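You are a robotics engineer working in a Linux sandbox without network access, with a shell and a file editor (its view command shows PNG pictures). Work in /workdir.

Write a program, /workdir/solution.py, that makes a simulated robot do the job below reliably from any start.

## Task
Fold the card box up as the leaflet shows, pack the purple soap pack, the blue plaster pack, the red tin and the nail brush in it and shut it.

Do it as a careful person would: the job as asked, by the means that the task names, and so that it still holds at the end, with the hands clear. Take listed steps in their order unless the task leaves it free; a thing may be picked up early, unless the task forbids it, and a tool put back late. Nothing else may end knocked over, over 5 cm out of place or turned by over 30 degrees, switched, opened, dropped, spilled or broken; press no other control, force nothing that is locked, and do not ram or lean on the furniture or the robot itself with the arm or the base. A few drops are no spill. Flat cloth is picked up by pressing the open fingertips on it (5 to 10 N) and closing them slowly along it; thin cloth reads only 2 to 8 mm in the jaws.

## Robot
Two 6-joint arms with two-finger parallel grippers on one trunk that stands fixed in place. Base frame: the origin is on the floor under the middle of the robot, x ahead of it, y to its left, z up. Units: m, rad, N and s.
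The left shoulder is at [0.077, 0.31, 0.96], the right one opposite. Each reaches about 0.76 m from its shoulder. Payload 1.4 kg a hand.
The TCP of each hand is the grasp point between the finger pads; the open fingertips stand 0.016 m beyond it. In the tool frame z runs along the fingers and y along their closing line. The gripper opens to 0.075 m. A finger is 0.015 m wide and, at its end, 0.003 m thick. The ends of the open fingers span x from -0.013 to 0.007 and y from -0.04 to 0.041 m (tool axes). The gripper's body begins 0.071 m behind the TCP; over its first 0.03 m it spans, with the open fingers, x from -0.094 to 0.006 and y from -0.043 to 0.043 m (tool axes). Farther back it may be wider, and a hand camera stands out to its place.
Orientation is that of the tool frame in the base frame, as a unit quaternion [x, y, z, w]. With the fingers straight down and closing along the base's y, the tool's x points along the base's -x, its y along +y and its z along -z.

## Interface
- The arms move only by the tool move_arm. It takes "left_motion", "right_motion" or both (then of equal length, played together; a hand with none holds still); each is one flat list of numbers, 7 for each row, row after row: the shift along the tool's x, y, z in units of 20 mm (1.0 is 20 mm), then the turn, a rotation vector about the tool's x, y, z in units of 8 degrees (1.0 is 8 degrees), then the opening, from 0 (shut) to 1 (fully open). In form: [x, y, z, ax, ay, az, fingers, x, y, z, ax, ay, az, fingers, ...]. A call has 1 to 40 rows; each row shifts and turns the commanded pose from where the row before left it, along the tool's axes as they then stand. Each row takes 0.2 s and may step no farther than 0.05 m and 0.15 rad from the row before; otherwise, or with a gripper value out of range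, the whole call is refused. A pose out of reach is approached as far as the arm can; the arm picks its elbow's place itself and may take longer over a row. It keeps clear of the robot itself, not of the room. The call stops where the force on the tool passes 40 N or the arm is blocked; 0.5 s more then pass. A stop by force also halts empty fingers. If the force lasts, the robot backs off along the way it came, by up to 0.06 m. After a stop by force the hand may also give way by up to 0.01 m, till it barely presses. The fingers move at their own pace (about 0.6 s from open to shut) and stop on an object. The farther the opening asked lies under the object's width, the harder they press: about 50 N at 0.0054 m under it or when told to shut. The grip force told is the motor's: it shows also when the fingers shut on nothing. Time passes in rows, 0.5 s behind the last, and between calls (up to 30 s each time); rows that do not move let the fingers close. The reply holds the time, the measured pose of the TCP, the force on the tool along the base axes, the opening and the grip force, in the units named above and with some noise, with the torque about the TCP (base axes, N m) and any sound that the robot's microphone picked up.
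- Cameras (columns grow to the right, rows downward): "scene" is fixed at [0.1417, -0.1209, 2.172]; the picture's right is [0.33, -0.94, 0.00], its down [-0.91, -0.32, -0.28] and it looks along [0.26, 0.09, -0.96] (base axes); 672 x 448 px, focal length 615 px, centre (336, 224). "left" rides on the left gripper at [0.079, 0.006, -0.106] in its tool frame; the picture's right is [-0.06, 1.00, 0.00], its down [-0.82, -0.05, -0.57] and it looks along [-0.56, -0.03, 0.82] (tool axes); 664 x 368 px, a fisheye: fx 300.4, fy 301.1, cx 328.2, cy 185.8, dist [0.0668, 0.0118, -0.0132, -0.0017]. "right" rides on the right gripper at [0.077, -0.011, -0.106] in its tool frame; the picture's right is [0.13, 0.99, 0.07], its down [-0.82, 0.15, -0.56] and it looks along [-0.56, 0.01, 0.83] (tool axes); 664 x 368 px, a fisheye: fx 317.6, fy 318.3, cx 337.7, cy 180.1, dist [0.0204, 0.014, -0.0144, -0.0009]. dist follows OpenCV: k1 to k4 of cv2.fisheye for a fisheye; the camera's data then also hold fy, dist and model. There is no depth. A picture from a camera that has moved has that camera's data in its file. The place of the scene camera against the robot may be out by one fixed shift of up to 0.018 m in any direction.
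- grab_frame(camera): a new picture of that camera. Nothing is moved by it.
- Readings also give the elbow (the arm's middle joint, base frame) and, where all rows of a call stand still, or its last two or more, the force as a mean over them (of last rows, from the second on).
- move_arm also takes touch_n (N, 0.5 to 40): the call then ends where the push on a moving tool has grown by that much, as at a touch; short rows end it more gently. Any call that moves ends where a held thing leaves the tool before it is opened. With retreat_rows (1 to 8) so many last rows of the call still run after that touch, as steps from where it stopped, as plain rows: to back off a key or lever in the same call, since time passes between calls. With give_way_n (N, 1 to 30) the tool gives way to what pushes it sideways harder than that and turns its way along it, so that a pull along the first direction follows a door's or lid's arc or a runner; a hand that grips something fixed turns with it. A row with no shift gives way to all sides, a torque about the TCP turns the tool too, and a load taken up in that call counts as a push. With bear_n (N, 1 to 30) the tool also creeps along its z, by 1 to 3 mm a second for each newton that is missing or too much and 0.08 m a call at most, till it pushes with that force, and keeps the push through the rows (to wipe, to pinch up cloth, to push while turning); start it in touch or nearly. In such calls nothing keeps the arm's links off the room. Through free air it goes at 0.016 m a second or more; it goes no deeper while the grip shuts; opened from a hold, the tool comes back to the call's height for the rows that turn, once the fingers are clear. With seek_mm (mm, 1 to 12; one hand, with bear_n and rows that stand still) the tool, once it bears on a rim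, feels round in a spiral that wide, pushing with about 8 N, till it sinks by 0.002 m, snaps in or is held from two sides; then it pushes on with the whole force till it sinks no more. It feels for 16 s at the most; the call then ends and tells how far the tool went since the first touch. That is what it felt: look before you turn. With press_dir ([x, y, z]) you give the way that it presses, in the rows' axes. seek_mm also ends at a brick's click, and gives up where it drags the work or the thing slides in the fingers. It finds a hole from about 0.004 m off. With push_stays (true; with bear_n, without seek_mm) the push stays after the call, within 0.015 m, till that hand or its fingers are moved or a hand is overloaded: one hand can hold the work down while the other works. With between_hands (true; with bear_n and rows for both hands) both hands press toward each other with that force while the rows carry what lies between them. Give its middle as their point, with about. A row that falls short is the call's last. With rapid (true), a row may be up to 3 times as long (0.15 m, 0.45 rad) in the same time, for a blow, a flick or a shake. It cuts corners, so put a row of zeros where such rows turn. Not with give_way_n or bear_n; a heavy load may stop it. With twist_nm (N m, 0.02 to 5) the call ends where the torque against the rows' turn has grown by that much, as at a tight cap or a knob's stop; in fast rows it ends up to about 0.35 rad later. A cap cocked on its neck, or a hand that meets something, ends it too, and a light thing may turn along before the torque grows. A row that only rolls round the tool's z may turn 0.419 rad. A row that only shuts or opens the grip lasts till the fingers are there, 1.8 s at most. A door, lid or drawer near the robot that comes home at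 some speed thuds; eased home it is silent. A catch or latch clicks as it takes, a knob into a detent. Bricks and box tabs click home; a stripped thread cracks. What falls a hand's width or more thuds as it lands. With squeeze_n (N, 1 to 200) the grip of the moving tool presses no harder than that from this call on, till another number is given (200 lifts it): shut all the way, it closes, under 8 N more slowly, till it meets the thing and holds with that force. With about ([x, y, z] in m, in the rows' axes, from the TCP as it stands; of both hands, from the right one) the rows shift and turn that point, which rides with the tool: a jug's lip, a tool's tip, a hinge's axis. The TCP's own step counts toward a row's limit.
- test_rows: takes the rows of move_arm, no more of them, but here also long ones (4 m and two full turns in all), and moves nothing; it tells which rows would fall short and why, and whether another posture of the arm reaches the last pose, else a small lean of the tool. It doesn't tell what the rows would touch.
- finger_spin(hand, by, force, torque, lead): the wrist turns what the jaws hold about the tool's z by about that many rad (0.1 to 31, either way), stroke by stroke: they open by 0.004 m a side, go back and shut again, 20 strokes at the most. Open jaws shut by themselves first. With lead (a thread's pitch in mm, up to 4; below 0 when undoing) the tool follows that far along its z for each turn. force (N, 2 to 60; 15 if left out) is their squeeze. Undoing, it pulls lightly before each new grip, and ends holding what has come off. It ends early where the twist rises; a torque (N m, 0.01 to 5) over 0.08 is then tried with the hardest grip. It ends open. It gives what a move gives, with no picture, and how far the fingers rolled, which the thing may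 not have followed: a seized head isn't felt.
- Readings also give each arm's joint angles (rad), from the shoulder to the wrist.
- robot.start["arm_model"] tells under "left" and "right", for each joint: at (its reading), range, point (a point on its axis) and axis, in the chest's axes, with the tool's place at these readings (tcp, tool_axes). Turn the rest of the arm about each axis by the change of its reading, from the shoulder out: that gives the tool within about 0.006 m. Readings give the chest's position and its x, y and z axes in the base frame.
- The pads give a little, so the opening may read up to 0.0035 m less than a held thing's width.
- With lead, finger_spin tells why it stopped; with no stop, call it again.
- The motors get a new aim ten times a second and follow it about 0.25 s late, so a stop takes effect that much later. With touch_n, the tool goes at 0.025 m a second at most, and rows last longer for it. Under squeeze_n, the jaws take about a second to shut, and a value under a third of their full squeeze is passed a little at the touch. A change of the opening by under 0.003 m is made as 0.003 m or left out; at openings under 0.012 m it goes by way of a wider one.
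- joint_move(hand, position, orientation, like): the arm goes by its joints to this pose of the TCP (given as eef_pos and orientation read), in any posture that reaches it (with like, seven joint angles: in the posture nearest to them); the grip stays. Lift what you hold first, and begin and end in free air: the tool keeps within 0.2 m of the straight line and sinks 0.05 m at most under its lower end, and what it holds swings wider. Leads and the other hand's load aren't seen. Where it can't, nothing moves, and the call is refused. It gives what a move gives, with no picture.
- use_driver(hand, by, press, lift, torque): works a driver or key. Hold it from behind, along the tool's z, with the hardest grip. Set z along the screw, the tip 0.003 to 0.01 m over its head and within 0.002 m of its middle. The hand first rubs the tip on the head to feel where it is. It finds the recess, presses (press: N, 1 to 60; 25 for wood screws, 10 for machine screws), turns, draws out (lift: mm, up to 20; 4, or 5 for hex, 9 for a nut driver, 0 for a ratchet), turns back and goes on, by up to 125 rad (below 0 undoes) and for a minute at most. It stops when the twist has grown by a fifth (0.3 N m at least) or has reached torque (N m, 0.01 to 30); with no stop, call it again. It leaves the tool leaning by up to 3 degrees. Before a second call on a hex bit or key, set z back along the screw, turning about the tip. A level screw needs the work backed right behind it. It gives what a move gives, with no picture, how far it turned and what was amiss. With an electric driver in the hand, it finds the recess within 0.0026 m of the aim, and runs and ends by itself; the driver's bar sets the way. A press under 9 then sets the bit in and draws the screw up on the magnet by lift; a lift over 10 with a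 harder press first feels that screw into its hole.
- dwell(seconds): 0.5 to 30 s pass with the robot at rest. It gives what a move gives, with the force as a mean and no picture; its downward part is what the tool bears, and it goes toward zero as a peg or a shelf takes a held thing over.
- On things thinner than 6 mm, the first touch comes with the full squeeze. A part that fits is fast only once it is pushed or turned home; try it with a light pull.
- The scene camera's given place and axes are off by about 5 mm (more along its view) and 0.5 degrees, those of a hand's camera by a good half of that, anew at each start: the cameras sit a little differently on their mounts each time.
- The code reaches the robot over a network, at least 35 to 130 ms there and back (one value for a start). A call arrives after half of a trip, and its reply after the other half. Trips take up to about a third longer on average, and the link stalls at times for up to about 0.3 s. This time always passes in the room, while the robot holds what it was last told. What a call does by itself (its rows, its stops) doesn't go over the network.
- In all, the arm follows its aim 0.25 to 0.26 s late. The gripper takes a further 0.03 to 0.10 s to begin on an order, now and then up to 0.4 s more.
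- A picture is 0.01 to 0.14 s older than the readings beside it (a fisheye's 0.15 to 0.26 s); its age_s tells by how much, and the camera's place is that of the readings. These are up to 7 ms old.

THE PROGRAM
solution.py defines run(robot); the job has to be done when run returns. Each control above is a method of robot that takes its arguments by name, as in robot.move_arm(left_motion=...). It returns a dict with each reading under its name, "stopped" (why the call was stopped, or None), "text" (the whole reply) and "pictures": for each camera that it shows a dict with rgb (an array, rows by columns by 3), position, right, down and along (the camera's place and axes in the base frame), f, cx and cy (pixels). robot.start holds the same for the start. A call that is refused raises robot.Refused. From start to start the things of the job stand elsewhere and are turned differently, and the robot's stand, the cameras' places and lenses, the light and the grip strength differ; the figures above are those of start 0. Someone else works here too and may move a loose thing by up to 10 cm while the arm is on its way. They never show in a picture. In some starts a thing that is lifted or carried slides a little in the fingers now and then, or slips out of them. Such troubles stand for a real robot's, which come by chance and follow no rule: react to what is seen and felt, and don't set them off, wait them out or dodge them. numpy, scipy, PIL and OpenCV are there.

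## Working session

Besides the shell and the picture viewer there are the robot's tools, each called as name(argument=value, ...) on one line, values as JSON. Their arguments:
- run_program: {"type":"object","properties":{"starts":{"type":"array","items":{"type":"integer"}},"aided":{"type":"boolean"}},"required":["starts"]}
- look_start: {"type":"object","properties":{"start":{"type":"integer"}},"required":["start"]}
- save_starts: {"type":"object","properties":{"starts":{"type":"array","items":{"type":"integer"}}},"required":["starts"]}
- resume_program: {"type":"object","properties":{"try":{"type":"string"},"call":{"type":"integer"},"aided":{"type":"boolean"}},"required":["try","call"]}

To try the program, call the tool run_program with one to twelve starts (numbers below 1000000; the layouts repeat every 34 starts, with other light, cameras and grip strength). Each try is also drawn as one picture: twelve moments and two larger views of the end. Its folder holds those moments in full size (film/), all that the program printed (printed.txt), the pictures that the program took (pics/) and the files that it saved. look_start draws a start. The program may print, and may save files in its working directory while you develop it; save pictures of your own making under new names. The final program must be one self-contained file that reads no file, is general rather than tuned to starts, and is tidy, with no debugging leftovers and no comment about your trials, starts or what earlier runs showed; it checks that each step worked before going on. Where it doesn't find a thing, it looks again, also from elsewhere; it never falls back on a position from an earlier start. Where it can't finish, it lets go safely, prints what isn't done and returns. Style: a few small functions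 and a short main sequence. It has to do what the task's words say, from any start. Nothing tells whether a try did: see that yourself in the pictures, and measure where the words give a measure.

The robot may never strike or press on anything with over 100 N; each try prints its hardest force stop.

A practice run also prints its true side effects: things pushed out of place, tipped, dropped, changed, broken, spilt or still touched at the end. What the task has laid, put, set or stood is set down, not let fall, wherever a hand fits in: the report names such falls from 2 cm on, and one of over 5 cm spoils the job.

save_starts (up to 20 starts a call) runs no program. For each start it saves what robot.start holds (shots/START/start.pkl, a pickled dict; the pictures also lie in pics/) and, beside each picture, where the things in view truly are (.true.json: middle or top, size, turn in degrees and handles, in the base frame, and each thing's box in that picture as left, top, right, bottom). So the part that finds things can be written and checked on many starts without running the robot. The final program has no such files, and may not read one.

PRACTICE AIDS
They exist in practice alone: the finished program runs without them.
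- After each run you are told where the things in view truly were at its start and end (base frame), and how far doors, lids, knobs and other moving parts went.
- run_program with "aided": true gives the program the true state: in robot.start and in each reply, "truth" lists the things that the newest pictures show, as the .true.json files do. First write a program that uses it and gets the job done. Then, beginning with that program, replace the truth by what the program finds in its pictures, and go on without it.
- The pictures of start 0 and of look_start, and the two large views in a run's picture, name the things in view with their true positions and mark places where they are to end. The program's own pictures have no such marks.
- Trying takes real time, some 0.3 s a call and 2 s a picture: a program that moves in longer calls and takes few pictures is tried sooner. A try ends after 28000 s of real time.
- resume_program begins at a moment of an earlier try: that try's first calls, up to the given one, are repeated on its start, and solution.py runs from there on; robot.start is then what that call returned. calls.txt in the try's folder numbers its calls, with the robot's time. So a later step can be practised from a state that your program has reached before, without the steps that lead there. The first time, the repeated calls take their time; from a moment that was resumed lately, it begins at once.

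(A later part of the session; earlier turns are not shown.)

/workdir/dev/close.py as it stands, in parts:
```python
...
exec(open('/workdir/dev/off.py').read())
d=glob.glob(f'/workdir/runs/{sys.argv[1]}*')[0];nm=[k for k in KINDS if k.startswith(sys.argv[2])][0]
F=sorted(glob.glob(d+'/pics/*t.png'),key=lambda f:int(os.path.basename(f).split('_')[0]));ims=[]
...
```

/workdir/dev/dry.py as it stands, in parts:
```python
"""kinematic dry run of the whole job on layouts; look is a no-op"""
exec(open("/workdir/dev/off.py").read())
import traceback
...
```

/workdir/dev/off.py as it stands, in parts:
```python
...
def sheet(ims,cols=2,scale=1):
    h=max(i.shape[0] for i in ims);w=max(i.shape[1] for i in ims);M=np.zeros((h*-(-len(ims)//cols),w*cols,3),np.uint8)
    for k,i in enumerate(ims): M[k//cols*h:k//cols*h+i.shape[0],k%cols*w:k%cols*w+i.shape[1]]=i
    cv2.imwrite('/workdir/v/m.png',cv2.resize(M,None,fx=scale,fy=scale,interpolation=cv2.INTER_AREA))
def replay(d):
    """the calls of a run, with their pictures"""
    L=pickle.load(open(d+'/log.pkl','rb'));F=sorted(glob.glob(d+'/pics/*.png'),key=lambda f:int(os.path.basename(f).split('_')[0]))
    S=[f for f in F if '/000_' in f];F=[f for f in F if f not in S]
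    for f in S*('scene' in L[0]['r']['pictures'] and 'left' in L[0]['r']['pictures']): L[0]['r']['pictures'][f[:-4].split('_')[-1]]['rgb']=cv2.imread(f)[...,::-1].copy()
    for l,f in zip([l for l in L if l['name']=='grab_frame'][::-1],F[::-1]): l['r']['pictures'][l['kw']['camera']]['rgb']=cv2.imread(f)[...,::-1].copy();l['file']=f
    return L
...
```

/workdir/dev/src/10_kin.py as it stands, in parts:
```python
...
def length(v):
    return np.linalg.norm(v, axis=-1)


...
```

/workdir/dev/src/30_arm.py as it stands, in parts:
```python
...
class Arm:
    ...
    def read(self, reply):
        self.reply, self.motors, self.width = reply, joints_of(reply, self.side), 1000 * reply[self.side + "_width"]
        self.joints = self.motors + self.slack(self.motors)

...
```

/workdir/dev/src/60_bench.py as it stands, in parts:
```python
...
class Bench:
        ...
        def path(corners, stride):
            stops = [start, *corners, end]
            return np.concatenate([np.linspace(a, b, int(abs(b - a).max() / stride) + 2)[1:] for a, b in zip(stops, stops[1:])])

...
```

run_program(starts=[469,470,471,472,473,474])

```text
start 469: the program ran to its end; ended at 2199 s after 940 calls; force stops 0; side effects: none; picture: runs/119_start469/film.png
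truly, at the start (base frame, m): card box middle [0.389, 0.079, 0.736], turned 159.0 degrees; purple soap pack middle [0.46, 0.356, 0.745], turned 124.0 degrees; card box inside top [0.389, 0.077, 0.737], turned 159.0 degrees; blue plaster pack middle [0.342, -0.326, 0.744], turned -70.0 degrees; red tin middle [0.376, 0.419, 0.744], turned -141.0 degrees; nail brush middle [0.581, -0.341, 0.746], turned -64.0 degrees; card box right lid wing middle [0.209, -0.08, 0.736], turned to 0.0 degrees (shut 90.0, open 0.0); card box lid middle [0.315, -0.117, 0.736], turned to -0.0 degrees (shut 90.0, open 0.0); card box right back ear middle [0.237, 0.022, 0.736], turned to 0.0 degrees (shut 90.0, open 0.0); card box back wall middle [0.351, -0.022, 0.736], turned to -0.0 degrees (shut 90.0, open 0.0); card box lid flap middle [0.28, -0.208, 0.736], turned to 0.0 degrees (shut 90.0, open 0.0); card box right side middle [0.275, 0.122, 0.736], turned to -0.0 degrees (shut 90.0, open 0.0); card box left lid wing middle [0.418, -0.16, 0.736], turned to 0.0 degrees (shut 90.0, open 0.0); card box left back ear middle [0.465, -0.065, 0.736], turned to 0.0 degrees (shut 90.0, open 0.0); card box right front ear middle [0.314, 0.222, 0.736], turned to -0.0 degrees (shut 90.0, open 0.0); card box left side middle [0.504, 0.035, 0.736], turned to -0.0 degrees (shut 90.0, open 0.0)
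truly, at the end (base frame, m): card box inside top [0.427, 0.05, 0.737], turned 170.0 degrees; card box wall top middle [0.441, 0.129, 0.787], turned to 80.6 degrees (shut 90.0, open 0.0); card box front wall middle [0.441, 0.132, 0.761], turned to 89.5 degrees (shut 90.0, open 0.0)
truly, parts that move: card box right lid wing turns from 90 (shut) to 0 (open) degrees: 0 at the start, 0 to 167.8 on the way, 100.1 at the end; card box lid turns from 90 (shut) to 0 (open) degrees: -0 at the start, -1.6 to 94.7 on the way, 94.7 at the end; card box right back ear turns from 90 (shut) to 0 (open) degrees: 0 at the start, -19.7 to 153.5 on the way, 90.1 at the end; card box back wall turns from 90 (shut) to 0 (open) degrees: -0 at the start, -1.7 to 90.5 on the way, 87.7 at the end; card box lid flap turns from 90 (shut) to 0 (open) degrees: 0 at the start, 0 to 99.1 on the way, 85 at the end; card box right side turns from 90 (shut) to 0 (open) degrees: -0 at the start, -0 to 144.7 on the way, 90.9 at the end; card box left lid wing turns from 90 (shut) to 0 (open) degrees: 0 at the start, 0 to 149.3 on the way, 89.3 at the end; card box left back ear turns from 90 (shut) to 0 (open) degrees: 0 at the start, -2.4 to 152.5 on the way, 90.1 at the end
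fold ('side', -1): the fingers lost the card's edge
pack the soap pack: the soap pack is not in the hand

start 470: the program ran to its end; ended at 1989 s after 842 calls; force stops 0; side effects: none; picture: runs/119_start470/film.png
truly, at the start (base frame, m): card box middle [0.412, -0.09, 0.742], turned -4.0 degrees; purple soap pack middle [0.359, 0.285, 0.751], turned -89.0 degrees; card box inside top [0.412, -0.088, 0.743], turned -4.0 degrees; blue plaster pack middle [0.523, 0.372, 0.751], turned 98.0 degrees; red tin middle [0.59, -0.441, 0.751], turned 118.0 degrees; nail brush middle [0.236, -0.354, 0.752], turned -95.0 degrees; card box left lid wing middle [0.317, 0.131, 0.742], turned to 0.0 degrees (shut 90.0, open 0.0); card box inner wall middle [0.4, -0.254, 0.742], turned to -0.0 degrees (shut 90.0, open 0.0); card box wall top middle [0.402, -0.225, 0.742], turned to -0.0 degrees (shut 90.0, open 0.0); card box left back ear middle [0.299, 0.026, 0.742], turned to 0.0 degrees (shut 90.0, open 0.0); card box front wall middle [0.404, -0.197, 0.742], turned to -0.0 degrees (shut 90.0, open 0.0); card box lid middle [0.428, 0.119, 0.742], turned to 0.0 degrees (shut 90.0, open 0.0); card box left front ear middle [0.282, -0.187, 0.742], turned to -0.0 degrees (shut 90.0, open 0.0); card box back wall middle [0.42, 0.017, 0.742], turned to -0.0 degrees (shut 90.0, open 0.0); card box lid flap middle [0.436, 0.216, 0.742], turned to 0.0 degrees (shut 90.0, open 0.0); card box left side middle [0.29, -0.08, 0.742], turned to 0.0 degrees (shut 90.0, open 0.0)
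truly, at the end (base frame, m): card box inside top [0.4, -0.044, 0.743], turned -6.0 degrees; card box wall top middle [0.391, -0.123, 0.794], turned to 80.2 degrees (shut 90.0, open 0.0); card box front wall middle [0.391, -0.127, 0.768], turned to 89.5 degrees (shut 90.0, open 0.0); card box inner wall middle [0.392, -0.12, 0.769], turned to 98.9 degrees (shut 90.0, open 0.0)
truly, parts that move: card box left lid wing turns from 90 (shut) to 0 (open) degrees: 0 at the start, 0 to 172 on the way, 103.3 at the end; card box inner wall turns from 90 (shut) to 0 (open) degrees: -0 at the start, -0 to 109 on the way, 98.9 at the end; card box wall top turns from 90 (shut) to 0 (open) degrees: -0 at the start, -0 to 95.1 on the way, 80.2 at the end; card box left back ear turns from 90 (shut) to 0 (open) degrees: 0 at the start, -19.7 to 151.8 on the way, 89.8 at the end; card box front wall turns from 90 (shut) to 0 (open) degrees: -0 at the start, -0 to 89.9 on the way, 89.5 at the end; card box lid turns from 90 (shut) to 0 (open) degrees: 0 at the start, -3.8 to 94.7 on the way, 94.7 at the end; card box left front ear turns from 90 (shut) to 0 (open) degrees: -0 at the start, -19.8 to 148.6 on the way, 89.6 at the end; card box back wall turns from 90 (shut) to 0 (open) degrees: -0 at the start, -1.6 to 90.5 on the way, 87.8 at the end

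start 471: the program ran to its end; ended at 2277 s after 997 calls; force stops 0; side effects: none; picture: runs/119_start471/film.png
truly, at the start (base frame, m): card box middle [0.495, -0.173, 0.742], turned -30.0 degrees; purple soap pack middle [0.627, -0.5, 0.752], turned 27.0 degrees; card box inside top [0.496, -0.172, 0.743], turned -30.0 degrees; blue plaster pack middle [0.509, 0.226, 0.751], turned 51.0 degrees; red tin middle [0.466, -0.493, 0.751], turned -31.0 degrees; nail brush middle [0.747, 0.191, 0.751], turned 2.0 degrees; card box inner wall middle [0.414, -0.317, 0.742], turned to -0.0 degrees (shut 90.0, open 0.0); card box wall top middle [0.428, -0.292, 0.742], turned to -0.0 degrees (shut 90.0, open 0.0); card box left front ear middle [0.336, -0.207, 0.742], turned to -0.0 degrees (shut 90.0, open 0.0); card box front wall middle [0.442, -0.267, 0.742], turned to -0.0 degrees (shut 90.0, open 0.0)
truly, at the end (base frame, m): card box wall top middle [0.398, -0.146, 0.794], turned to 80.8 degrees (shut 90.0, open 0.0); card box front wall middle [0.397, -0.15, 0.768], turned to 89.5 degrees (shut 90.0, open 0.0); card box inner wall middle [0.399, -0.143, 0.769], turned to 98.3 degrees (shut 90.0, open 0.0)
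truly, parts that move: card box inner wall turns from 90 (shut) to 0 (open) degrees: -0 at the start, -0 to 108.9 on the way, 98.3 at the end; card box wall top turns from 90 (shut) to 0 (open) degrees: -0 at the start, -0 to 98.5 on the way, 80.8 at the end; card box left front ear turns from 90 (shut) to 0 (open) degrees: -0 at the start, -21.5 to 152.7 on the way, 89.6 at the end; card box front wall turns from 90 (shut) to 0 (open) degrees: -0 at the start, -0 to 89.9 on the way, 89.5 at the end; card box left lid wing turns from 90 (shut) to 0 (open) degrees: 0 at the start, 0 to 172 on the way, 103.3 at the end; card box left back ear turns from 90 (shut) to 0 (open) degrees: 0 at the start, -21.5 to 153.8 on the way, 89.7 at the end; card box left side turns from 90 (shut) to 0 (open) degrees: 0 at the start, 0 to 143.8 on the way, 91.1 at the end; card box right front ear turns from 90 (shut) to 0 (open) degrees: -0 at the start, -6.2 to 140.9 on the way, 89.6 at the end
pack the soap pack: the soap pack is not in the hand

start 472: the program ran to its end; ended at 1818 s after 775 calls; force stops 0; side effects: none; picture: runs/119_start472/film.png
truly, at the start (base frame, m): card box middle [0.498, -0.066, 0.734], turned -12.0 degrees; purple soap pack middle [0.51, -0.455, 0.743], turned -125.0 degrees; card box inside top [0.499, -0.064, 0.735], turned -12.0 degrees; blue plaster pack middle [0.334, -0.402, 0.743], turned -22.0 degrees; red tin middle [0.526, 0.38, 0.743], turned 178.0 degrees; nail brush middle [0.357, 0.222, 0.743], turned 68.0 degrees; card box left back ear middle [0.4, 0.063, 0.734], turned to 0.0 degrees (shut 90.0, open 0.0); card box left side middle [0.379, -0.041, 0.734], turned to 0.0 degrees (shut 90.0, open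 0.0); card box left lid wing middle [0.432, 0.165, 0.734], turned to 0.0 degrees (shut 90.0, open 0.0); card box left front ear middle [0.357, -0.147, 0.734], turned to -0.0 degrees (shut 90.0, open 0.0); card box back wall middle [0.52, 0.04, 0.734], turned to -0.0 degrees (shut 90.0, open 0.0); card box front wall middle [0.477, -0.171, 0.734], turned to -0.0 degrees (shut 90.0, open 0.0); card box lid middle [0.54, 0.139, 0.734], turned to 0.0 degrees (shut 90.0, open 0.0); card box wall top middle [0.471, -0.199, 0.734], turned to -0.0 degrees (shut 90.0, open 0.0); card box inner wall middle [0.466, -0.227, 0.734], turned to -0.0 degrees (shut 90.0, open 0.0); card box lid flap middle [0.56, 0.235, 0.734], turned to 0.0 degrees (shut 90.0, open 0.0)
truly, at the end (base frame, m): card box wall top middle [0.409, -0.119, 0.785], turned to 80.2 degrees (shut 90.0, open 0.0)
truly, parts that move: card box left back ear turns from 90 (shut) to 0 (open) degrees: 0 at the start, -26.7 to 151.8 on the way, 90.1 at the end; card box left side turns from 90 (shut) to 0 (open) degrees: 0 at the start, 0 to 145.8 on the way, 91.3 at the end; card box left lid wing turns from 90 (shut) to 0 (open) degrees: 0 at the start, 0 to 172 on the way, 103.1 at the end; card box left front ear turns from 90 (shut) to 0 (open) degrees: -0 at the start, -26.8 to 150.4 on the way, 89.6 at the end; card box back wall turns from 90 (shut) to 0 (open) degrees: -0 at the start, -1.7 to 90.5 on the way, 87.7 at the end; card box front wall turns from 90 (shut) to 0 (open) degrees: -0 at the start, -0 to 90 on the way, 89.5 at the end; card box lid turns from 90 (shut) to 0 (open) degrees: 0 at the start, -0.8 to 94.7 on the way, 94.7 at the end; card box wall top turns from 90 (shut) to 0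 (open) degrees: -0 at the start, -0 to 100.2 on the way, 80.2 at the end
fold ('side', 1): the fingers lost the card's edge

start 473: the program ran to its end; ended at 1984 s after 866 calls; force stops 0; side effects: none; picture: runs/119_start473/film.png
truly, at the start (base frame, m): card box middle [0.499, -0.073, 0.734], turned 27.0 degrees; purple soap pack middle [0.622, -0.423, 0.744], turned -62.0 degrees; card box inside top [0.498, -0.072, 0.736], turned 27.0 degrees; blue plaster pack middle [0.689, 0.4, 0.743], turned 154.0 degrees; red tin middle [0.416, -0.415, 0.743], turned -54.0 degrees; nail brush middle [0.446, 0.364, 0.744], turned -78.0 degrees; card box left lid wing middle [0.301, 0.064, 0.734], turned to 0.0 degrees (shut 90.0, open 0.0); card box lid flap middle [0.357, 0.199, 0.734], turned to 0.0 degrees (shut 90.0, open 0.0); card box lid middle [0.402, 0.112, 0.734], turned to -0.0 degrees (shut 90.0, open 0.0); card box left side middle [0.39, -0.13, 0.734], turned to 0.0 degrees (shut 90.0, open 0.0); card box left back ear middle [0.341, -0.035, 0.734], turned to 0.0 degrees (shut 90.0, open 0.0); card box back wall middle [0.449, 0.022, 0.734], turned to -0.0 degrees (shut 90.0, open 0.0); card box left front ear middle [0.44, -0.225, 0.734], turned to -0.0 degrees (shut 90.0, open 0.0); card box right lid wing middle [0.5, 0.167, 0.734], turned to 0.0 degrees (shut 90.0, open 0.0); card box right back ear middle [0.558, 0.078, 0.734], turned to 0.0 degrees (shut 90.0, open 0.0); card box front wall middle [0.548, -0.168, 0.734], turned to -0.0 degrees (shut 90.0, open 0.0)
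truly, at the end (base frame, m): card box middle [0.446, -0.054, 0.734], turned -6.0 degrees; card box inside top [0.446, -0.053, 0.736], turned -6.0 degrees; card box wall top middle [0.437, -0.133, 0.786], turned to 80.9 degrees (shut 90.0, open 0.0); card box front wall middle [0.437, -0.136, 0.76], turned to 89.5 degrees (shut 90.0, open 0.0); card box inner wall middle [0.438, -0.129, 0.761], turned to 98.2 degrees (shut 90.0, open 0.0)
truly, parts that move: card box left lid wing turns from 90 (shut) to 0 (open) degrees: 0 at the start, 0 to 163.3 on the way, 97.7 at the end; card box lid flap turns from 90 (shut) to 0 (open) degrees: 0 at the start, 0 to 109.7 on the way, 85.1 at the end; card box lid turns from 90 (shut) to 0 (open) degrees: -0 at the start, -1.6 to 94.7 on the way, 94.7 at the end; card box left side turns from 90 (shut) to 0 (open) degrees: 0 at the start, 0 to 146.9 on the way, 89.7 at the end; card box left back ear turns from 90 (shut) to 0 (open) degrees: 0 at the start, -28.3 to 152.9 on the way, 89.9 at the end; card box back wall turns from 90 (shut) to 0 (open) degrees: -0 at the start, -1.6 to 90.5 on the way, 87.8 at the end; card box left front ear turns from 90 (shut) to 0 (open) degrees: -0 at the start, -28.4 to 144.9 on the way, 89.6 at the end; card box right lid wing turns from 90 (shut) to 0 (open) degrees: 0 at the start, 0 to 172 on the way, 103.4 at the end
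fold ('side', 1): the fingers lost the card's edge

start 474: the program ran to its end; ended at 1970 s after 856 calls; force stops 0; side effects: none; picture: runs/119_start474/film.png
truly, at the start (base frame, m): card box middle [0.508, -0.152, 0.741], turned 15.0 degrees; purple soap pack middle [0.424, 0.215, 0.75], turned -29.0 degrees; card box inside top [0.507, -0.151, 0.743], turned 15.0 degrees; blue plaster pack middle [0.439, -0.42, 0.749], turned -70.0 degrees; red tin middle [0.657, 0.275, 0.749], turned -130.0 degrees; nail brush middle [0.316, -0.46, 0.752], turned -139.0 degrees; card box left side middle [0.389, -0.183, 0.741], turned to 0.0 degrees (shut 90.0, open 0.0); card box left front ear middle [0.417, -0.287, 0.741], turned to -0.0 degrees (shut 90.0, open 0.0); card box left back ear middle [0.363, -0.08, 0.741], turned to 0.0 degrees (shut 90.0, open 0.0); card box front wall middle [0.535, -0.256, 0.741], turned to -0.0 degrees (shut 90.0, open 0.0); card box wall top middle [0.542, -0.284, 0.741], turned to -0.0 degrees (shut 90.0, open 0.0); card box inner wall middle [0.549, -0.312, 0.741], turned to -0.0 degrees (shut 90.0, open 0.0); card box back wall middle [0.481, -0.048, 0.741], turned to -0.0 degrees (shut 90.0, open 0.0); card box left lid wing middle [0.346, 0.025, 0.741], turned to 0.0 degrees (shut 90.0, open 0.0); card box right side middle [0.626, -0.122, 0.741], turned to 0.0 degrees (shut 90.0, open 0.0); card box lid middle [0.455, 0.05, 0.741], turned to 0.0 degrees (shut 90.0, open 0.0)
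truly, at the end (base frame, m): card box inside top [0.465, -0.064, 0.743], turned -1.0 degrees; card box wall top middle [0.464, -0.145, 0.793], turned to 80.9 degrees (shut 90.0, open 0.0); card box front wall middle [0.463, -0.148, 0.767], turned to 89.5 degrees (shut 90.0, open 0.0); card box inner wall middle [0.464, -0.141, 0.768], turned to 98.2 degrees (shut 90.0, open 0.0)
truly, parts that move: card box left side turns from 90 (shut) to 0 (open) degrees: 0 at the start, 0 to 146.1 on the way, 91.2 at the end; card box left front ear turns from 90 (shut) to 0 (open) degrees: -0 at the start, -12.8 to 146.6 on the way, 89.6 at the end; card box left back ear turns from 90 (shut) to 0 (open) degrees: 0 at the start, -27.8 to 149.4 on the way, 89.5 at the end; card box front wall turns from 90 (shut) to 0 (open) degrees: -0 at the start, -0 to 89.9 on the way, 89.5 at the end; card box wall top turns from 90 (shut) to 0 (open) degrees: -0 at the start, -0 to 97.5 on the way, 80.9 at the end; card box inner wall turns from 90 (shut) to 0 (open) degrees: -0 at the start, -0 to 108.5 on the way, 98.2 at the end; card box back wall turns from 90 (shut) to 0 (open) degrees: -0 at the start, -1.5 to 90.5 on the way, 87.7 at the end; card box left lid wing turns from 90 (shut) to 0 (open) degrees: 0 at the start, 0 to 172 on the way, 103.2 at the end
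```

```bash
cd /workdir/dev; cat > fin2.py <<'E'
"""fin2.py RUN: per start: scene + hand view before shutting, and the three last views"""
exec(open('/workdir/dev/off.py').read())
ims=[]
def score(im):
    b,g,r=np.moveaxis(im.astype(int),-1,0)
    return ((r>2.2*g)&(r>2.2*b)&(r>60)),((b>1.6*r)&(b>1.15*g)&(b>50))
def crop(im,c,h): return cv2.resize(cv2.getRectSubPix(cv2.copyMakeBorder(im,2,2,2,2,0),(2*h,2*h),(float(c[1]),float(c[0]))),(230,230),interpolation=cv2.INTER_CUBIC)
for d in sorted(glob.glob(f'/workdir/runs/{sys.argv[1]}*')):
    F=sorted(glob.glob(d+'/pics/*.png'),key=lambda f:int(os.path.basename(f).split('_')[0]))
    C=[]
    for f in F[-21:]:
        im=cv2.imread(f);R,B=score(im)
        if R.sum()>20 and B.sum()>20:
            cr,cb=np.median(np.argwhere(R),0),np.median(np.argwhere(B),0);c=(cr+cb)/2;h=int(max(55,3.2*max(R.sum(),B.sum())**.5))
            if c[0]>h*.6 and length(cr-cb)<h: C.append(('scene' in f,crop(im,c,h)))
    row=[([np.zeros((230,230,3),np.uint8)]+[i for s,i in C if s==k])[-1] for k in (1,0)]
    for f in F[-3:]:
        im=cv2.imread(f);row.append(cv2.resize(im,(345,230),interpolation=cv2.INTER_AREA) if 'scene' in f else cv2.resize(im[40:330,80:584],(400,230),interpolation=cv2.INTER_AREA))
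    im=np.hstack(row);cv2.putText(im,d.split('start')[-1],(5,22),0,.7,(255,255,255),2);ims.append(im)
sheet(ims,1)
E
./py fin2.py 119
```

```text
(no output)
```

View /workdir/v/m.png

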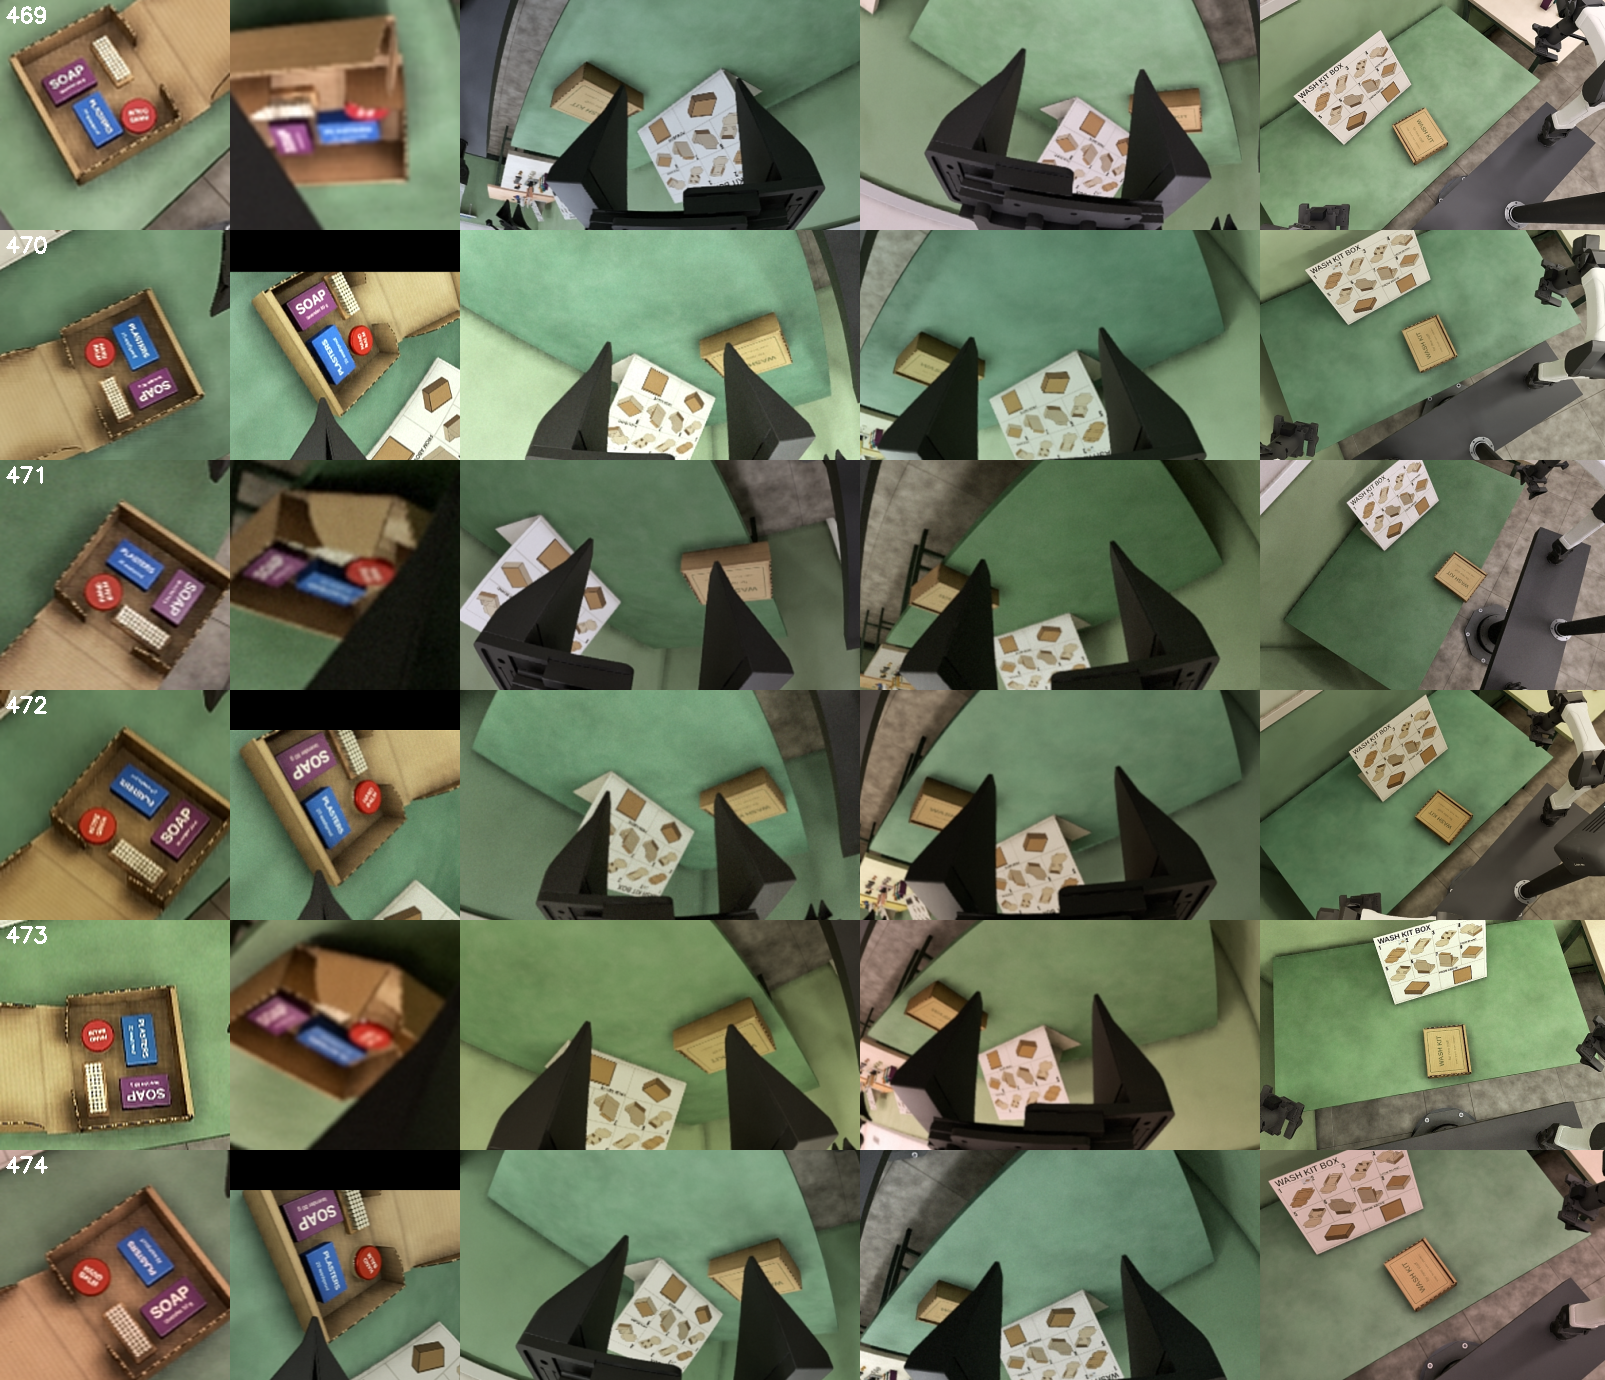

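```bash
cd /workdir/dev; ./py fin2.py 117
```

```text
(no output)
```

View /workdir/v/m.png

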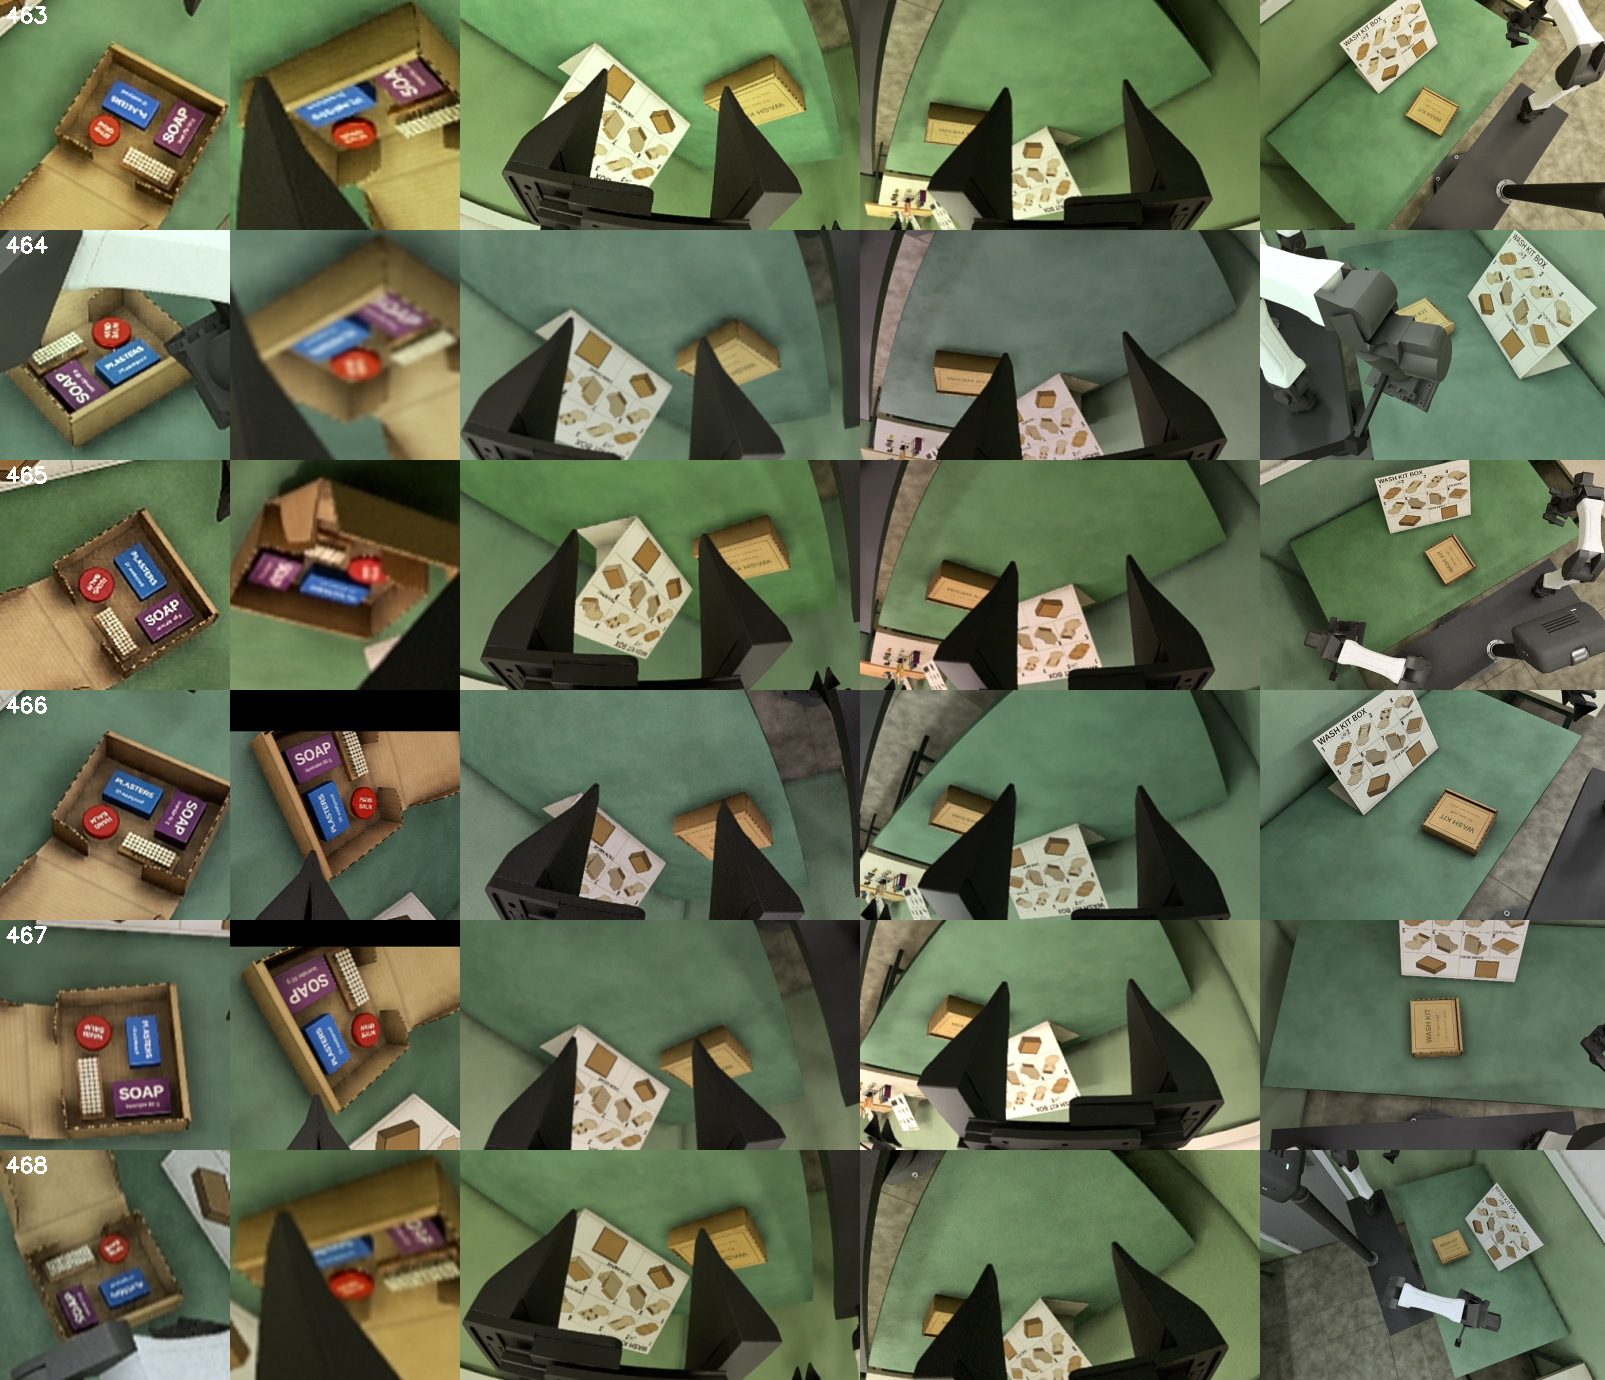

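run_program(starts=[475,477,478,479,480,510])

```text
start 475: the program ran to its end; ended at 2212 s after 973 calls; force stops 0; side effects: none; picture: runs/120_start475/film.png
truly, at the start (base frame, m): card box middle [0.468, 0.006, 0.75], turned 26.0 degrees; purple soap pack middle [0.697, -0.201, 0.761], turned 135.0 degrees; card box inside top [0.467, 0.007, 0.752], turned 26.0 degrees; blue plaster pack middle [0.568, 0.433, 0.759], turned -9.0 degrees; red tin middle [0.418, -0.249, 0.758], turned -165.0 degrees; nail brush middle [0.302, 0.358, 0.761], turned -132.0 degrees; card box lid flap middle [0.334, 0.282, 0.75], turned to 0.0 degrees (shut 90.0, open 0.0); card box lid middle [0.376, 0.194, 0.75], turned to 0.0 degrees (shut 90.0, open 0.0); card box left lid wing middle [0.274, 0.148, 0.75], turned to 0.0 degrees (shut 90.0, open 0.0); card box right lid wing middle [0.475, 0.246, 0.75], turned to 0.0 degrees (shut 90.0, open 0.0); card box back wall middle [0.421, 0.102, 0.75], turned to -0.0 degrees (shut 90.0, open 0.0); card box left back ear middle [0.311, 0.048, 0.75], turned to 0.0 degrees (shut 90.0, open 0.0); card box right back ear middle [0.531, 0.155, 0.75], turned to 0.0 degrees (shut 90.0, open 0.0); card box left side middle [0.358, -0.048, 0.75], turned to 0.0 degrees (shut 90.0, open 0.0); card box left front ear middle [0.405, -0.144, 0.75], turned to -0.0 degrees (shut 90.0, open 0.0); card box right side middle [0.578, 0.059, 0.75], turned to 0.0 degrees (shut 90.0, open 0.0)
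truly, at the end (base frame, m): card box middle [0.436, -0.057, 0.75], turned 9.0 degrees; card box inside top [0.436, -0.055, 0.752], turned 9.0 degrees; card box wall top middle [0.448, -0.134, 0.802], turned to 81.3 degrees (shut 90.0, open 0.0); card box front wall middle [0.448, -0.138, 0.776], turned to 89.5 degrees (shut 90.0, open 0.0); card box inner wall middle [0.447, -0.13, 0.777], turned to 97.8 degrees (shut 90.0, open 0.0); card box lid flap middle [0.447, -0.126, 0.774], turned to 85.1 degrees (shut 90.0, open 0.0)
truly, parts that move: card box lid flap turns from 90 (shut) to 0 (open) degrees: 0 at the start, 0 to 109 on the way, 85.1 at the end; card box lid turns from 90 (shut) to 0 (open) degrees: 0 at the start, -0.8 to 94.7 on the way, 94.7 at the end; card box left lid wing turns from 90 (shut) to 0 (open) degrees: 0 at the start, 0 to 172 on the way, 103.2 at the end; card box right lid wing turns from 90 (shut) to 0 (open) degrees: 0 at the start, 0 to 172 on the way, 103.4 at the end; card box back wall turns from 90 (shut) to 0 (open) degrees: -0 at the start, -1.6 to 90.5 on the way, 87.7 at the end; card box left back ear turns from 90 (shut) to 0 (open) degrees: 0 at the start, -29.9 to 150.5 on the way, 89.5 at the end; card box right back ear turns from 90 (shut) to 0 (open) degrees: 0 at the start, -6.4 to 155.2 on the way, 91.3 at the end; card box left side turns from 90 (shut) to 0 (open) degrees: 0 at the start, 0 to 147.2 on the way, 90.4 at the end
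fold ('side', 1): the soap pack is not in the hand
fold ('side', 1): the fingers lost the card's edge

start 477: the program ran to its end; ended at 1983 s after 911 calls; force stops 0; side effects: none; picture: runs/120_start477/film.png
truly, at the start (base frame, m): card box middle [0.466, -0.126, 0.743], turned 11.0 degrees; purple soap pack middle [0.633, 0.099, 0.752], turned 18.0 degrees; card box inside top [0.466, -0.124, 0.744], turned 11.0 degrees; blue plaster pack middle [0.376, -0.557, 0.751], turned -114.0 degrees; red tin middle [0.706, 0.274, 0.751], turned -13.0 degrees; nail brush middle [0.372, -0.458, 0.752], turned -156.0 degrees; card box left front ear middle [0.368, -0.255, 0.743], turned to -0.0 degrees (shut 90.0, open 0.0); card box left side middle [0.347, -0.15, 0.743], turned to 0.0 degrees (shut 90.0, open 0.0); card box lid flap middle [0.406, 0.175, 0.743], turned to 0.0 degrees (shut 90.0, open 0.0); card box front wall middle [0.487, -0.231, 0.743], turned to -0.0 degrees (shut 90.0, open 0.0); card box wall top middle [0.493, -0.259, 0.743], turned to -0.0 degrees (shut 90.0, open 0.0); card box inner wall middle [0.499, -0.287, 0.743], turned to -0.0 degrees (shut 90.0, open 0.0); card box left back ear middle [0.326, -0.045, 0.743], turned to 0.0 degrees (shut 90.0, open 0.0); card box back wall middle [0.445, -0.021, 0.743], turned to -0.0 degrees (shut 90.0, open 0.0); card box left lid wing middle [0.315, 0.061, 0.743], turned to 0.0 degrees (shut 90.0, open 0.0); card box lid middle [0.425, 0.079, 0.743], turned to -0.0 degrees (shut 90.0, open 0.0)
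truly, at the end (base frame, m): card box inside top [0.44, -0.064, 0.744], turned -6.0 degrees; card box wall top middle [0.431, -0.143, 0.794], turned to 80.2 degrees (shut 90.0, open 0.0); card box front wall middle [0.431, -0.147, 0.768], turned to 89.5 degrees (shut 90.0, open 0.0); card box inner wall middle [0.432, -0.14, 0.77], turned to 98.9 degrees (shut 90.0, open 0.0)
truly, parts that move: card box left front ear turns from 90 (shut) to 0 (open) degrees: -0 at the start, -22.7 to 145.3 on the way, 89.6 at the end; card box left side turns from 90 (shut) to 0 (open) degrees: 0 at the start, 0 to 144.3 on the way, 91 at the end; card box lid flap turns from 90 (shut) to 0 (open) degrees: 0 at the start, 0 to 111.3 on the way, 85.1 at the end; card box front wall turns from 90 (shut) to 0 (open) degrees: -0 at the start, -0 to 89.9 on the way, 89.5 at the end; card box wall top turns from 90 (shut) to 0 (open) degrees: -0 at the start, -0 to 88.3 on the way, 80.2 at the end; card box inner wall turns from 90 (shut) to 0 (open) degrees: -0 at the start, -0.1 to 109.3 on the way, 98.9 at the end; card box left back ear turns from 90 (shut) to 0 (open) degrees: 0 at the start, -22.7 to 151.7 on the way, 89.8 at the end; card box back wall turns from 90 (shut) to 0 (open) degrees: -0 at the start, -1.7 to 90.5 on the way, 87.7 at the end
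fold ('side', 1): the tin is not in the hand

start 478: the program ran to its end; ended at 1852 s after 778 calls; force stops 0; side effects: none; picture: runs/120_start478/film.png
truly, at the start (base frame, m): card box middle [0.353, -0.051, 0.744], turned -2.0 degrees; purple soap pack middle [0.386, 0.379, 0.753], turned 88.0 degrees; card box inside top [0.353, -0.049, 0.745], turned -2.0 degrees; blue plaster pack middle [0.477, -0.371, 0.752], turned -101.0 degrees; red tin middle [0.262, -0.422, 0.752], turned -72.0 degrees; nail brush middle [0.521, 0.413, 0.753], turned -154.0 degrees; card box back wall middle [0.357, 0.056, 0.744], turned to -0.0 degrees (shut 90.0, open 0.0); card box lid middle [0.362, 0.158, 0.744], turned to 0.0 degrees (shut 90.0, open 0.0); card box left back ear middle [0.235, 0.061, 0.744], turned to 0.0 degrees (shut 90.0, open 0.0); card box left lid wing middle [0.25, 0.166, 0.744], turned to 0.0 degrees (shut 90.0, open 0.0); card box front wall middle [0.348, -0.158, 0.744], turned to -0.0 degrees (shut 90.0, open 0.0); card box wall top middle [0.347, -0.187, 0.744], turned to -0.0 degrees (shut 90.0, open 0.0); card box left front ear middle [0.226, -0.153, 0.744], turned to -0.0 degrees (shut 90.0, open 0.0); card box inner wall middle [0.345, -0.215, 0.744], turned to -0.0 degrees (shut 90.0, open 0.0); card box left side middle [0.231, -0.046, 0.744], turned to 0.0 degrees (shut 90.0, open 0.0); card box lid flap middle [0.366, 0.256, 0.744], turned to 0.0 degrees (shut 90.0, open 0.0)
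truly, at the end (base frame, m): card box middle [0.438, -0.06, 0.744], turned 10.0 degrees; card box inside top [0.438, -0.058, 0.745], turned 10.0 degrees; card box wall top middle [0.451, -0.137, 0.795], turned to 81.3 degrees (shut 90.0, open 0.0); card box front wall middle [0.452, -0.14, 0.769], turned to 89.5 degrees (shut 90.0, open 0.0); card box inner wall middle [0.451, -0.133, 0.771], turned to 97.8 degrees (shut 90.0, open 0.0)
truly, parts that move: card box back wall turns from 90 (shut) to 0 (open) degrees: -0 at the start, -1.7 to 90.6 on the way, 87.7 at the end; card box lid turns from 90 (shut) to 0 (open) degrees: 0 at the start, -1.7 to 94.7 on the way, 94.7 at the end; card box left back ear turns from 90 (shut) to 0 (open) degrees: 0 at the start, -28.7 to 149.7 on the way, 89.5 at the end; card box left lid wing turns from 90 (shut) to 0 (open) degrees: 0 at the start, 0 to 172 on the way, 102.9 at the end; card box front wall turns from 90 (shut) to 0 (open) degrees: -0 at the start, -0.1 to 89.9 on the way, 89.5 at the end; card box wall top turns from 90 (shut) to 0 (open) degrees: -0 at the start, -0 to 97.6 on the way, 81.3 at the end; card box left front ear turns from 90 (shut) to 0 (open) degrees: -0 at the start, -28.8 to 145.1 on the way, 89.6 at the end; card box inner wall turns from 90 (shut) to 0 (open) degrees: -0 at the start, -0 to 109 on the way, 97.8 at the end

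start 479: the program ran to its end; ended at 1968 s after 867 calls; force stops 0; side effects: none; picture: runs/120_start479/film.png
truly, at the start (base frame, m): card box middle [0.517, -0.183, 0.748], turned 19.0 degrees; purple soap pack middle [0.429, -0.479, 0.757], turned 138.0 degrees; card box inside top [0.516, -0.181, 0.749], turned 19.0 degrees; blue plaster pack middle [0.651, 0.197, 0.757], turned 67.0 degrees; red tin middle [0.579, -0.468, 0.757], turned 16.0 degrees; nail brush middle [0.408, 0.197, 0.757], turned -131.0 degrees; card box left lid wing middle [0.342, -0.019, 0.748], turned to 0.0 degrees (shut 90.0, open 0.0); card box lid flap middle [0.417, 0.107, 0.748], turned to 0.0 degrees (shut 90.0, open 0.0); card box lid middle [0.448, 0.015, 0.748], turned to 0.0 degrees (shut 90.0, open 0.0); card box left back ear middle [0.366, -0.122, 0.748], turned to 0.0 degrees (shut 90.0, open 0.0); card box back wall middle [0.482, -0.082, 0.748], turned to -0.0 degrees (shut 90.0, open 0.0); card box right lid wing middle [0.553, 0.054, 0.748], turned to 0.0 degrees (shut 90.0, open 0.0); card box left side middle [0.401, -0.223, 0.748], turned to 0.0 degrees (shut 90.0, open 0.0); card box left front ear middle [0.436, -0.324, 0.748], turned to -0.0 degrees (shut 90.0, open 0.0); card box right back ear middle [0.597, -0.042, 0.748], turned to 0.0 degrees (shut 90.0, open 0.0)
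truly, at the end (base frame, m): card box inside top [0.4, -0.064, 0.749], turned 10.0 degrees; card box wall top middle [0.414, -0.143, 0.799], turned to 82.1 degrees (shut 90.0, open 0.0); card box front wall middle [0.414, -0.146, 0.773], turned to 89.5 degrees (shut 90.0, open 0.0); card box inner wall middle [0.413, -0.139, 0.775], turned to 97.0 degrees (shut 90.0, open 0.0)
truly, parts that move: card box left lid wing turns from 90 (shut) to 0 (open) degrees: 0 at the start, 0 to 164.1 on the way, 98.1 at the end; card box lid flap turns from 90 (shut) to 0 (open) degrees: 0 at the start, 0 to 107.8 on the way, 85 at the end; card box lid turns from 90 (shut) to 0 (open) degrees: 0 at the start, -1.9 to 94.8 on the way, 94.7 at the end; card box left back ear turns from 90 (shut) to 0 (open) degrees: 0 at the start, -31.6 to 152 on the way, 90.9 at the end; card box back wall turns from 90 (shut) to 0 (open) degrees: -0 at the start, -1.7 to 90.5 on the way, 87.7 at the end; card box right lid wing turns from 90 (shut) to 0 (open) degrees: 0 at the start, 0 to 169.6 on the way, 101.9 at the end; card box left side turns from 90 (shut) to 0 (open) degrees: 0 at the start, 0 to 147.6 on the way, 91.2 at the end; card box left front ear turns from 90 (shut) to 0 (open) degrees: -0 at the start, -31.6 to 145.9 on the way, 89.6 at the end

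start 480: the program ran to its end; ended at 2167 s after 931 calls; force stops 0; side effects: none; picture: runs/120_start480/film.png
truly, at the start (base frame, m): card box middle [0.398, -0.034, 0.735], turned 19.0 degrees; purple soap pack middle [0.394, 0.331, 0.743], turned 96.0 degrees; card box inside top [0.398, -0.032, 0.736], turned 19.0 degrees; blue plaster pack middle [0.492, -0.51, 0.743], turned 177.0 degrees; red tin middle [0.263, -0.288, 0.743], turned -118.0 degrees; nail brush middle [0.545, 0.278, 0.745], turned 91.0 degrees; card box left front ear middle [0.318, -0.175, 0.735], turned to -0.0 degrees (shut 90.0, open 0.0); card box wall top middle [0.443, -0.162, 0.735], turned to -0.0 degrees (shut 90.0, open 0.0); card box front wall middle [0.433, -0.135, 0.735], turned to -0.0 degrees (shut 90.0, open 0.0); card box inner wall middle [0.452, -0.189, 0.735], turned to -0.0 degrees (shut 90.0, open 0.0); card box left side middle [0.283, -0.073, 0.735], turned to 0.0 degrees (shut 90.0, open 0.0); card box left back ear middle [0.248, 0.028, 0.735], turned to 0.0 degrees (shut 90.0, open 0.0); card box left lid wing middle [0.223, 0.131, 0.735], turned to 0.0 degrees (shut 90.0, open 0.0); card box back wall middle [0.363, 0.068, 0.735], turned to -0.0 degrees (shut 90.0, open 0.0); card box lid middle [0.33, 0.164, 0.735], turned to 0.0 degrees (shut 90.0, open 0.0); card box right front ear middle [0.549, -0.095, 0.735], turned to -0.0 degrees (shut 90.0, open 0.0)
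truly, at the end (base frame, m): card box wall top middle [0.425, -0.165, 0.786], turned to 80.4 degrees (shut 90.0, open 0.0); card box front wall middle [0.425, -0.168, 0.76], turned to 89.5 degrees (shut 90.0, open 0.0); card box inner wall middle [0.424, -0.161, 0.762], turned to 98.7 degrees (shut 90.0, open 0.0)
truly, parts that move: card box left front ear turns from 90 (shut) to 0 (open) degrees: -0 at the start, -28.8 to 148.3 on the way, 89.6 at the end; card box wall top turns from 90 (shut) to 0 (open) degrees: -0 at the start, -0 to 98.1 on the way, 80.4 at the end; card box front wall turns from 90 (shut) to 0 (open) degrees: -0 at the start, -0 to 89.9 on the way, 89.5 at the end; card box inner wall turns from 90 (shut) to 0 (open) degrees: -0 at the start, -0 to 108.4 on the way, 98.7 at the end; card box left side turns from 90 (shut) to 0 (open) degrees: 0 at the start, 0 to 147 on the way, 91.1 at the end; card box left back ear turns from 90 (shut) to 0 (open) degrees: 0 at the start, -28.7 to 149.2 on the way, 89.5 at the end; card box left lid wing turns from 90 (shut) to 0 (open) degrees: 0 at the start, 0 to 172 on the way, 103.1 at the end; card box back wall turns from 90 (shut) to 0 (open) degrees: -0 at the start, -1.6 to 90.5 on the way, 87.7 at the end
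fold ('side', 1): the fingers lost the card's edge
fold ('ear', 1, 1): out of the right hand's reach
pack the soap pack: the soap pack is not in the hand

start 510: the program ran to its end; ended at 1968 s after 879 calls; force stops 0; side effects: none; picture: runs/120_start510/film.png
truly, at the start (base frame, m): card box middle [0.513, -0.048, 0.739], turned 149.0 degrees; purple soap pack middle [0.472, 0.4, 0.749], turned -174.0 degrees; card box inside top [0.512, -0.05, 0.74], turned 149.0 degrees; blue plaster pack middle [0.566, -0.459, 0.747], turned 21.0 degrees; red tin middle [0.585, -0.35, 0.748], turned 84.0 degrees; nail brush middle [0.613, 0.372, 0.749], turned 67.0 degrees; card box right lid wing middle [0.308, -0.173, 0.739], turned to 0.0 degrees (shut 90.0, open 0.0); card box lid middle [0.406, -0.228, 0.739], turned to -0.0 degrees (shut 90.0, open 0.0); card box right back ear middle [0.354, -0.077, 0.739], turned to 0.0 degrees (shut 90.0, open 0.0); card box back wall middle [0.458, -0.14, 0.739], turned to -0.0 degrees (shut 90.0, open 0.0); card box lid flap middle [0.356, -0.311, 0.739], turned to 0.0 degrees (shut 90.0, open 0.0); card box right front ear middle [0.463, 0.107, 0.739], turned to -0.0 degrees (shut 90.0, open 0.0); card box right side middle [0.408, 0.015, 0.739], turned to 0.0 degrees (shut 90.0, open 0.0); card box left lid wing middle [0.5, -0.288, 0.739], turned to 0.0 degrees (shut 90.0, open 0.0); card box left back ear middle [0.563, -0.202, 0.739], turned to 0.0 degrees (shut 90.0, open 0.0); card box left side middle [0.618, -0.111, 0.739], turned to 0.0 degrees (shut 90.0, open 0.0)
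truly, at the end (base frame, m): card box inside top [0.449, 0.049, 0.74], turned 177.0 degrees; card box wall top middle [0.453, 0.129, 0.79], turned to 82.4 degrees (shut 90.0, open 0.0); card box front wall middle [0.453, 0.133, 0.764], turned to 89.5 degrees (shut 90.0, open 0.0); card box inner wall middle [0.453, 0.125, 0.765], turned to 96.7 degrees (shut 90.0, open 0.0); card box lid flap middle [0.453, 0.121, 0.762], turned to 85.0 degrees (shut 90.0, open 0.0)
truly, parts that move: card box right lid wing turns from 90 (shut) to 0 (open) degrees: 0 at the start, 0 to 172 on the way, 103.2 at the end; card box lid turns from 90 (shut) to 0 (open) degrees: -0 at the start, -1.8 to 94.7 on the way, 94.7 at the end; card box right back ear turns from 90 (shut) to 0 (open) degrees: 0 at the start, -14.1 to 149.4 on the way, 89.5 at the end; card box back wall turns from 90 (shut) to 0 (open) degrees: -0 at the start, -1.5 to 90.5 on the way, 87.7 at the end; card box lid flap turns from 90 (shut) to 0 (open) degrees: 0 at the start, 0 to 107.6 on the way, 85 at the end; card box right front ear turns from 90 (shut) to 0 (open) degrees: -0 at the start, -14.1 to 153 on the way, 89.6 at the end; card box right side turns from 90 (shut) to 0 (open) degrees: 0 at the start, 0 to 141.4 on the way, 91.4 at the end; card box left lid wing turns from 90 (shut) to 0 (open) degrees: 0 at the start, 0 to 172 on the way, 103.4 at the end
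fold ('ear', 1, -1): no hand gets there
fold ('ear', 1, -1): no hand gets there
```

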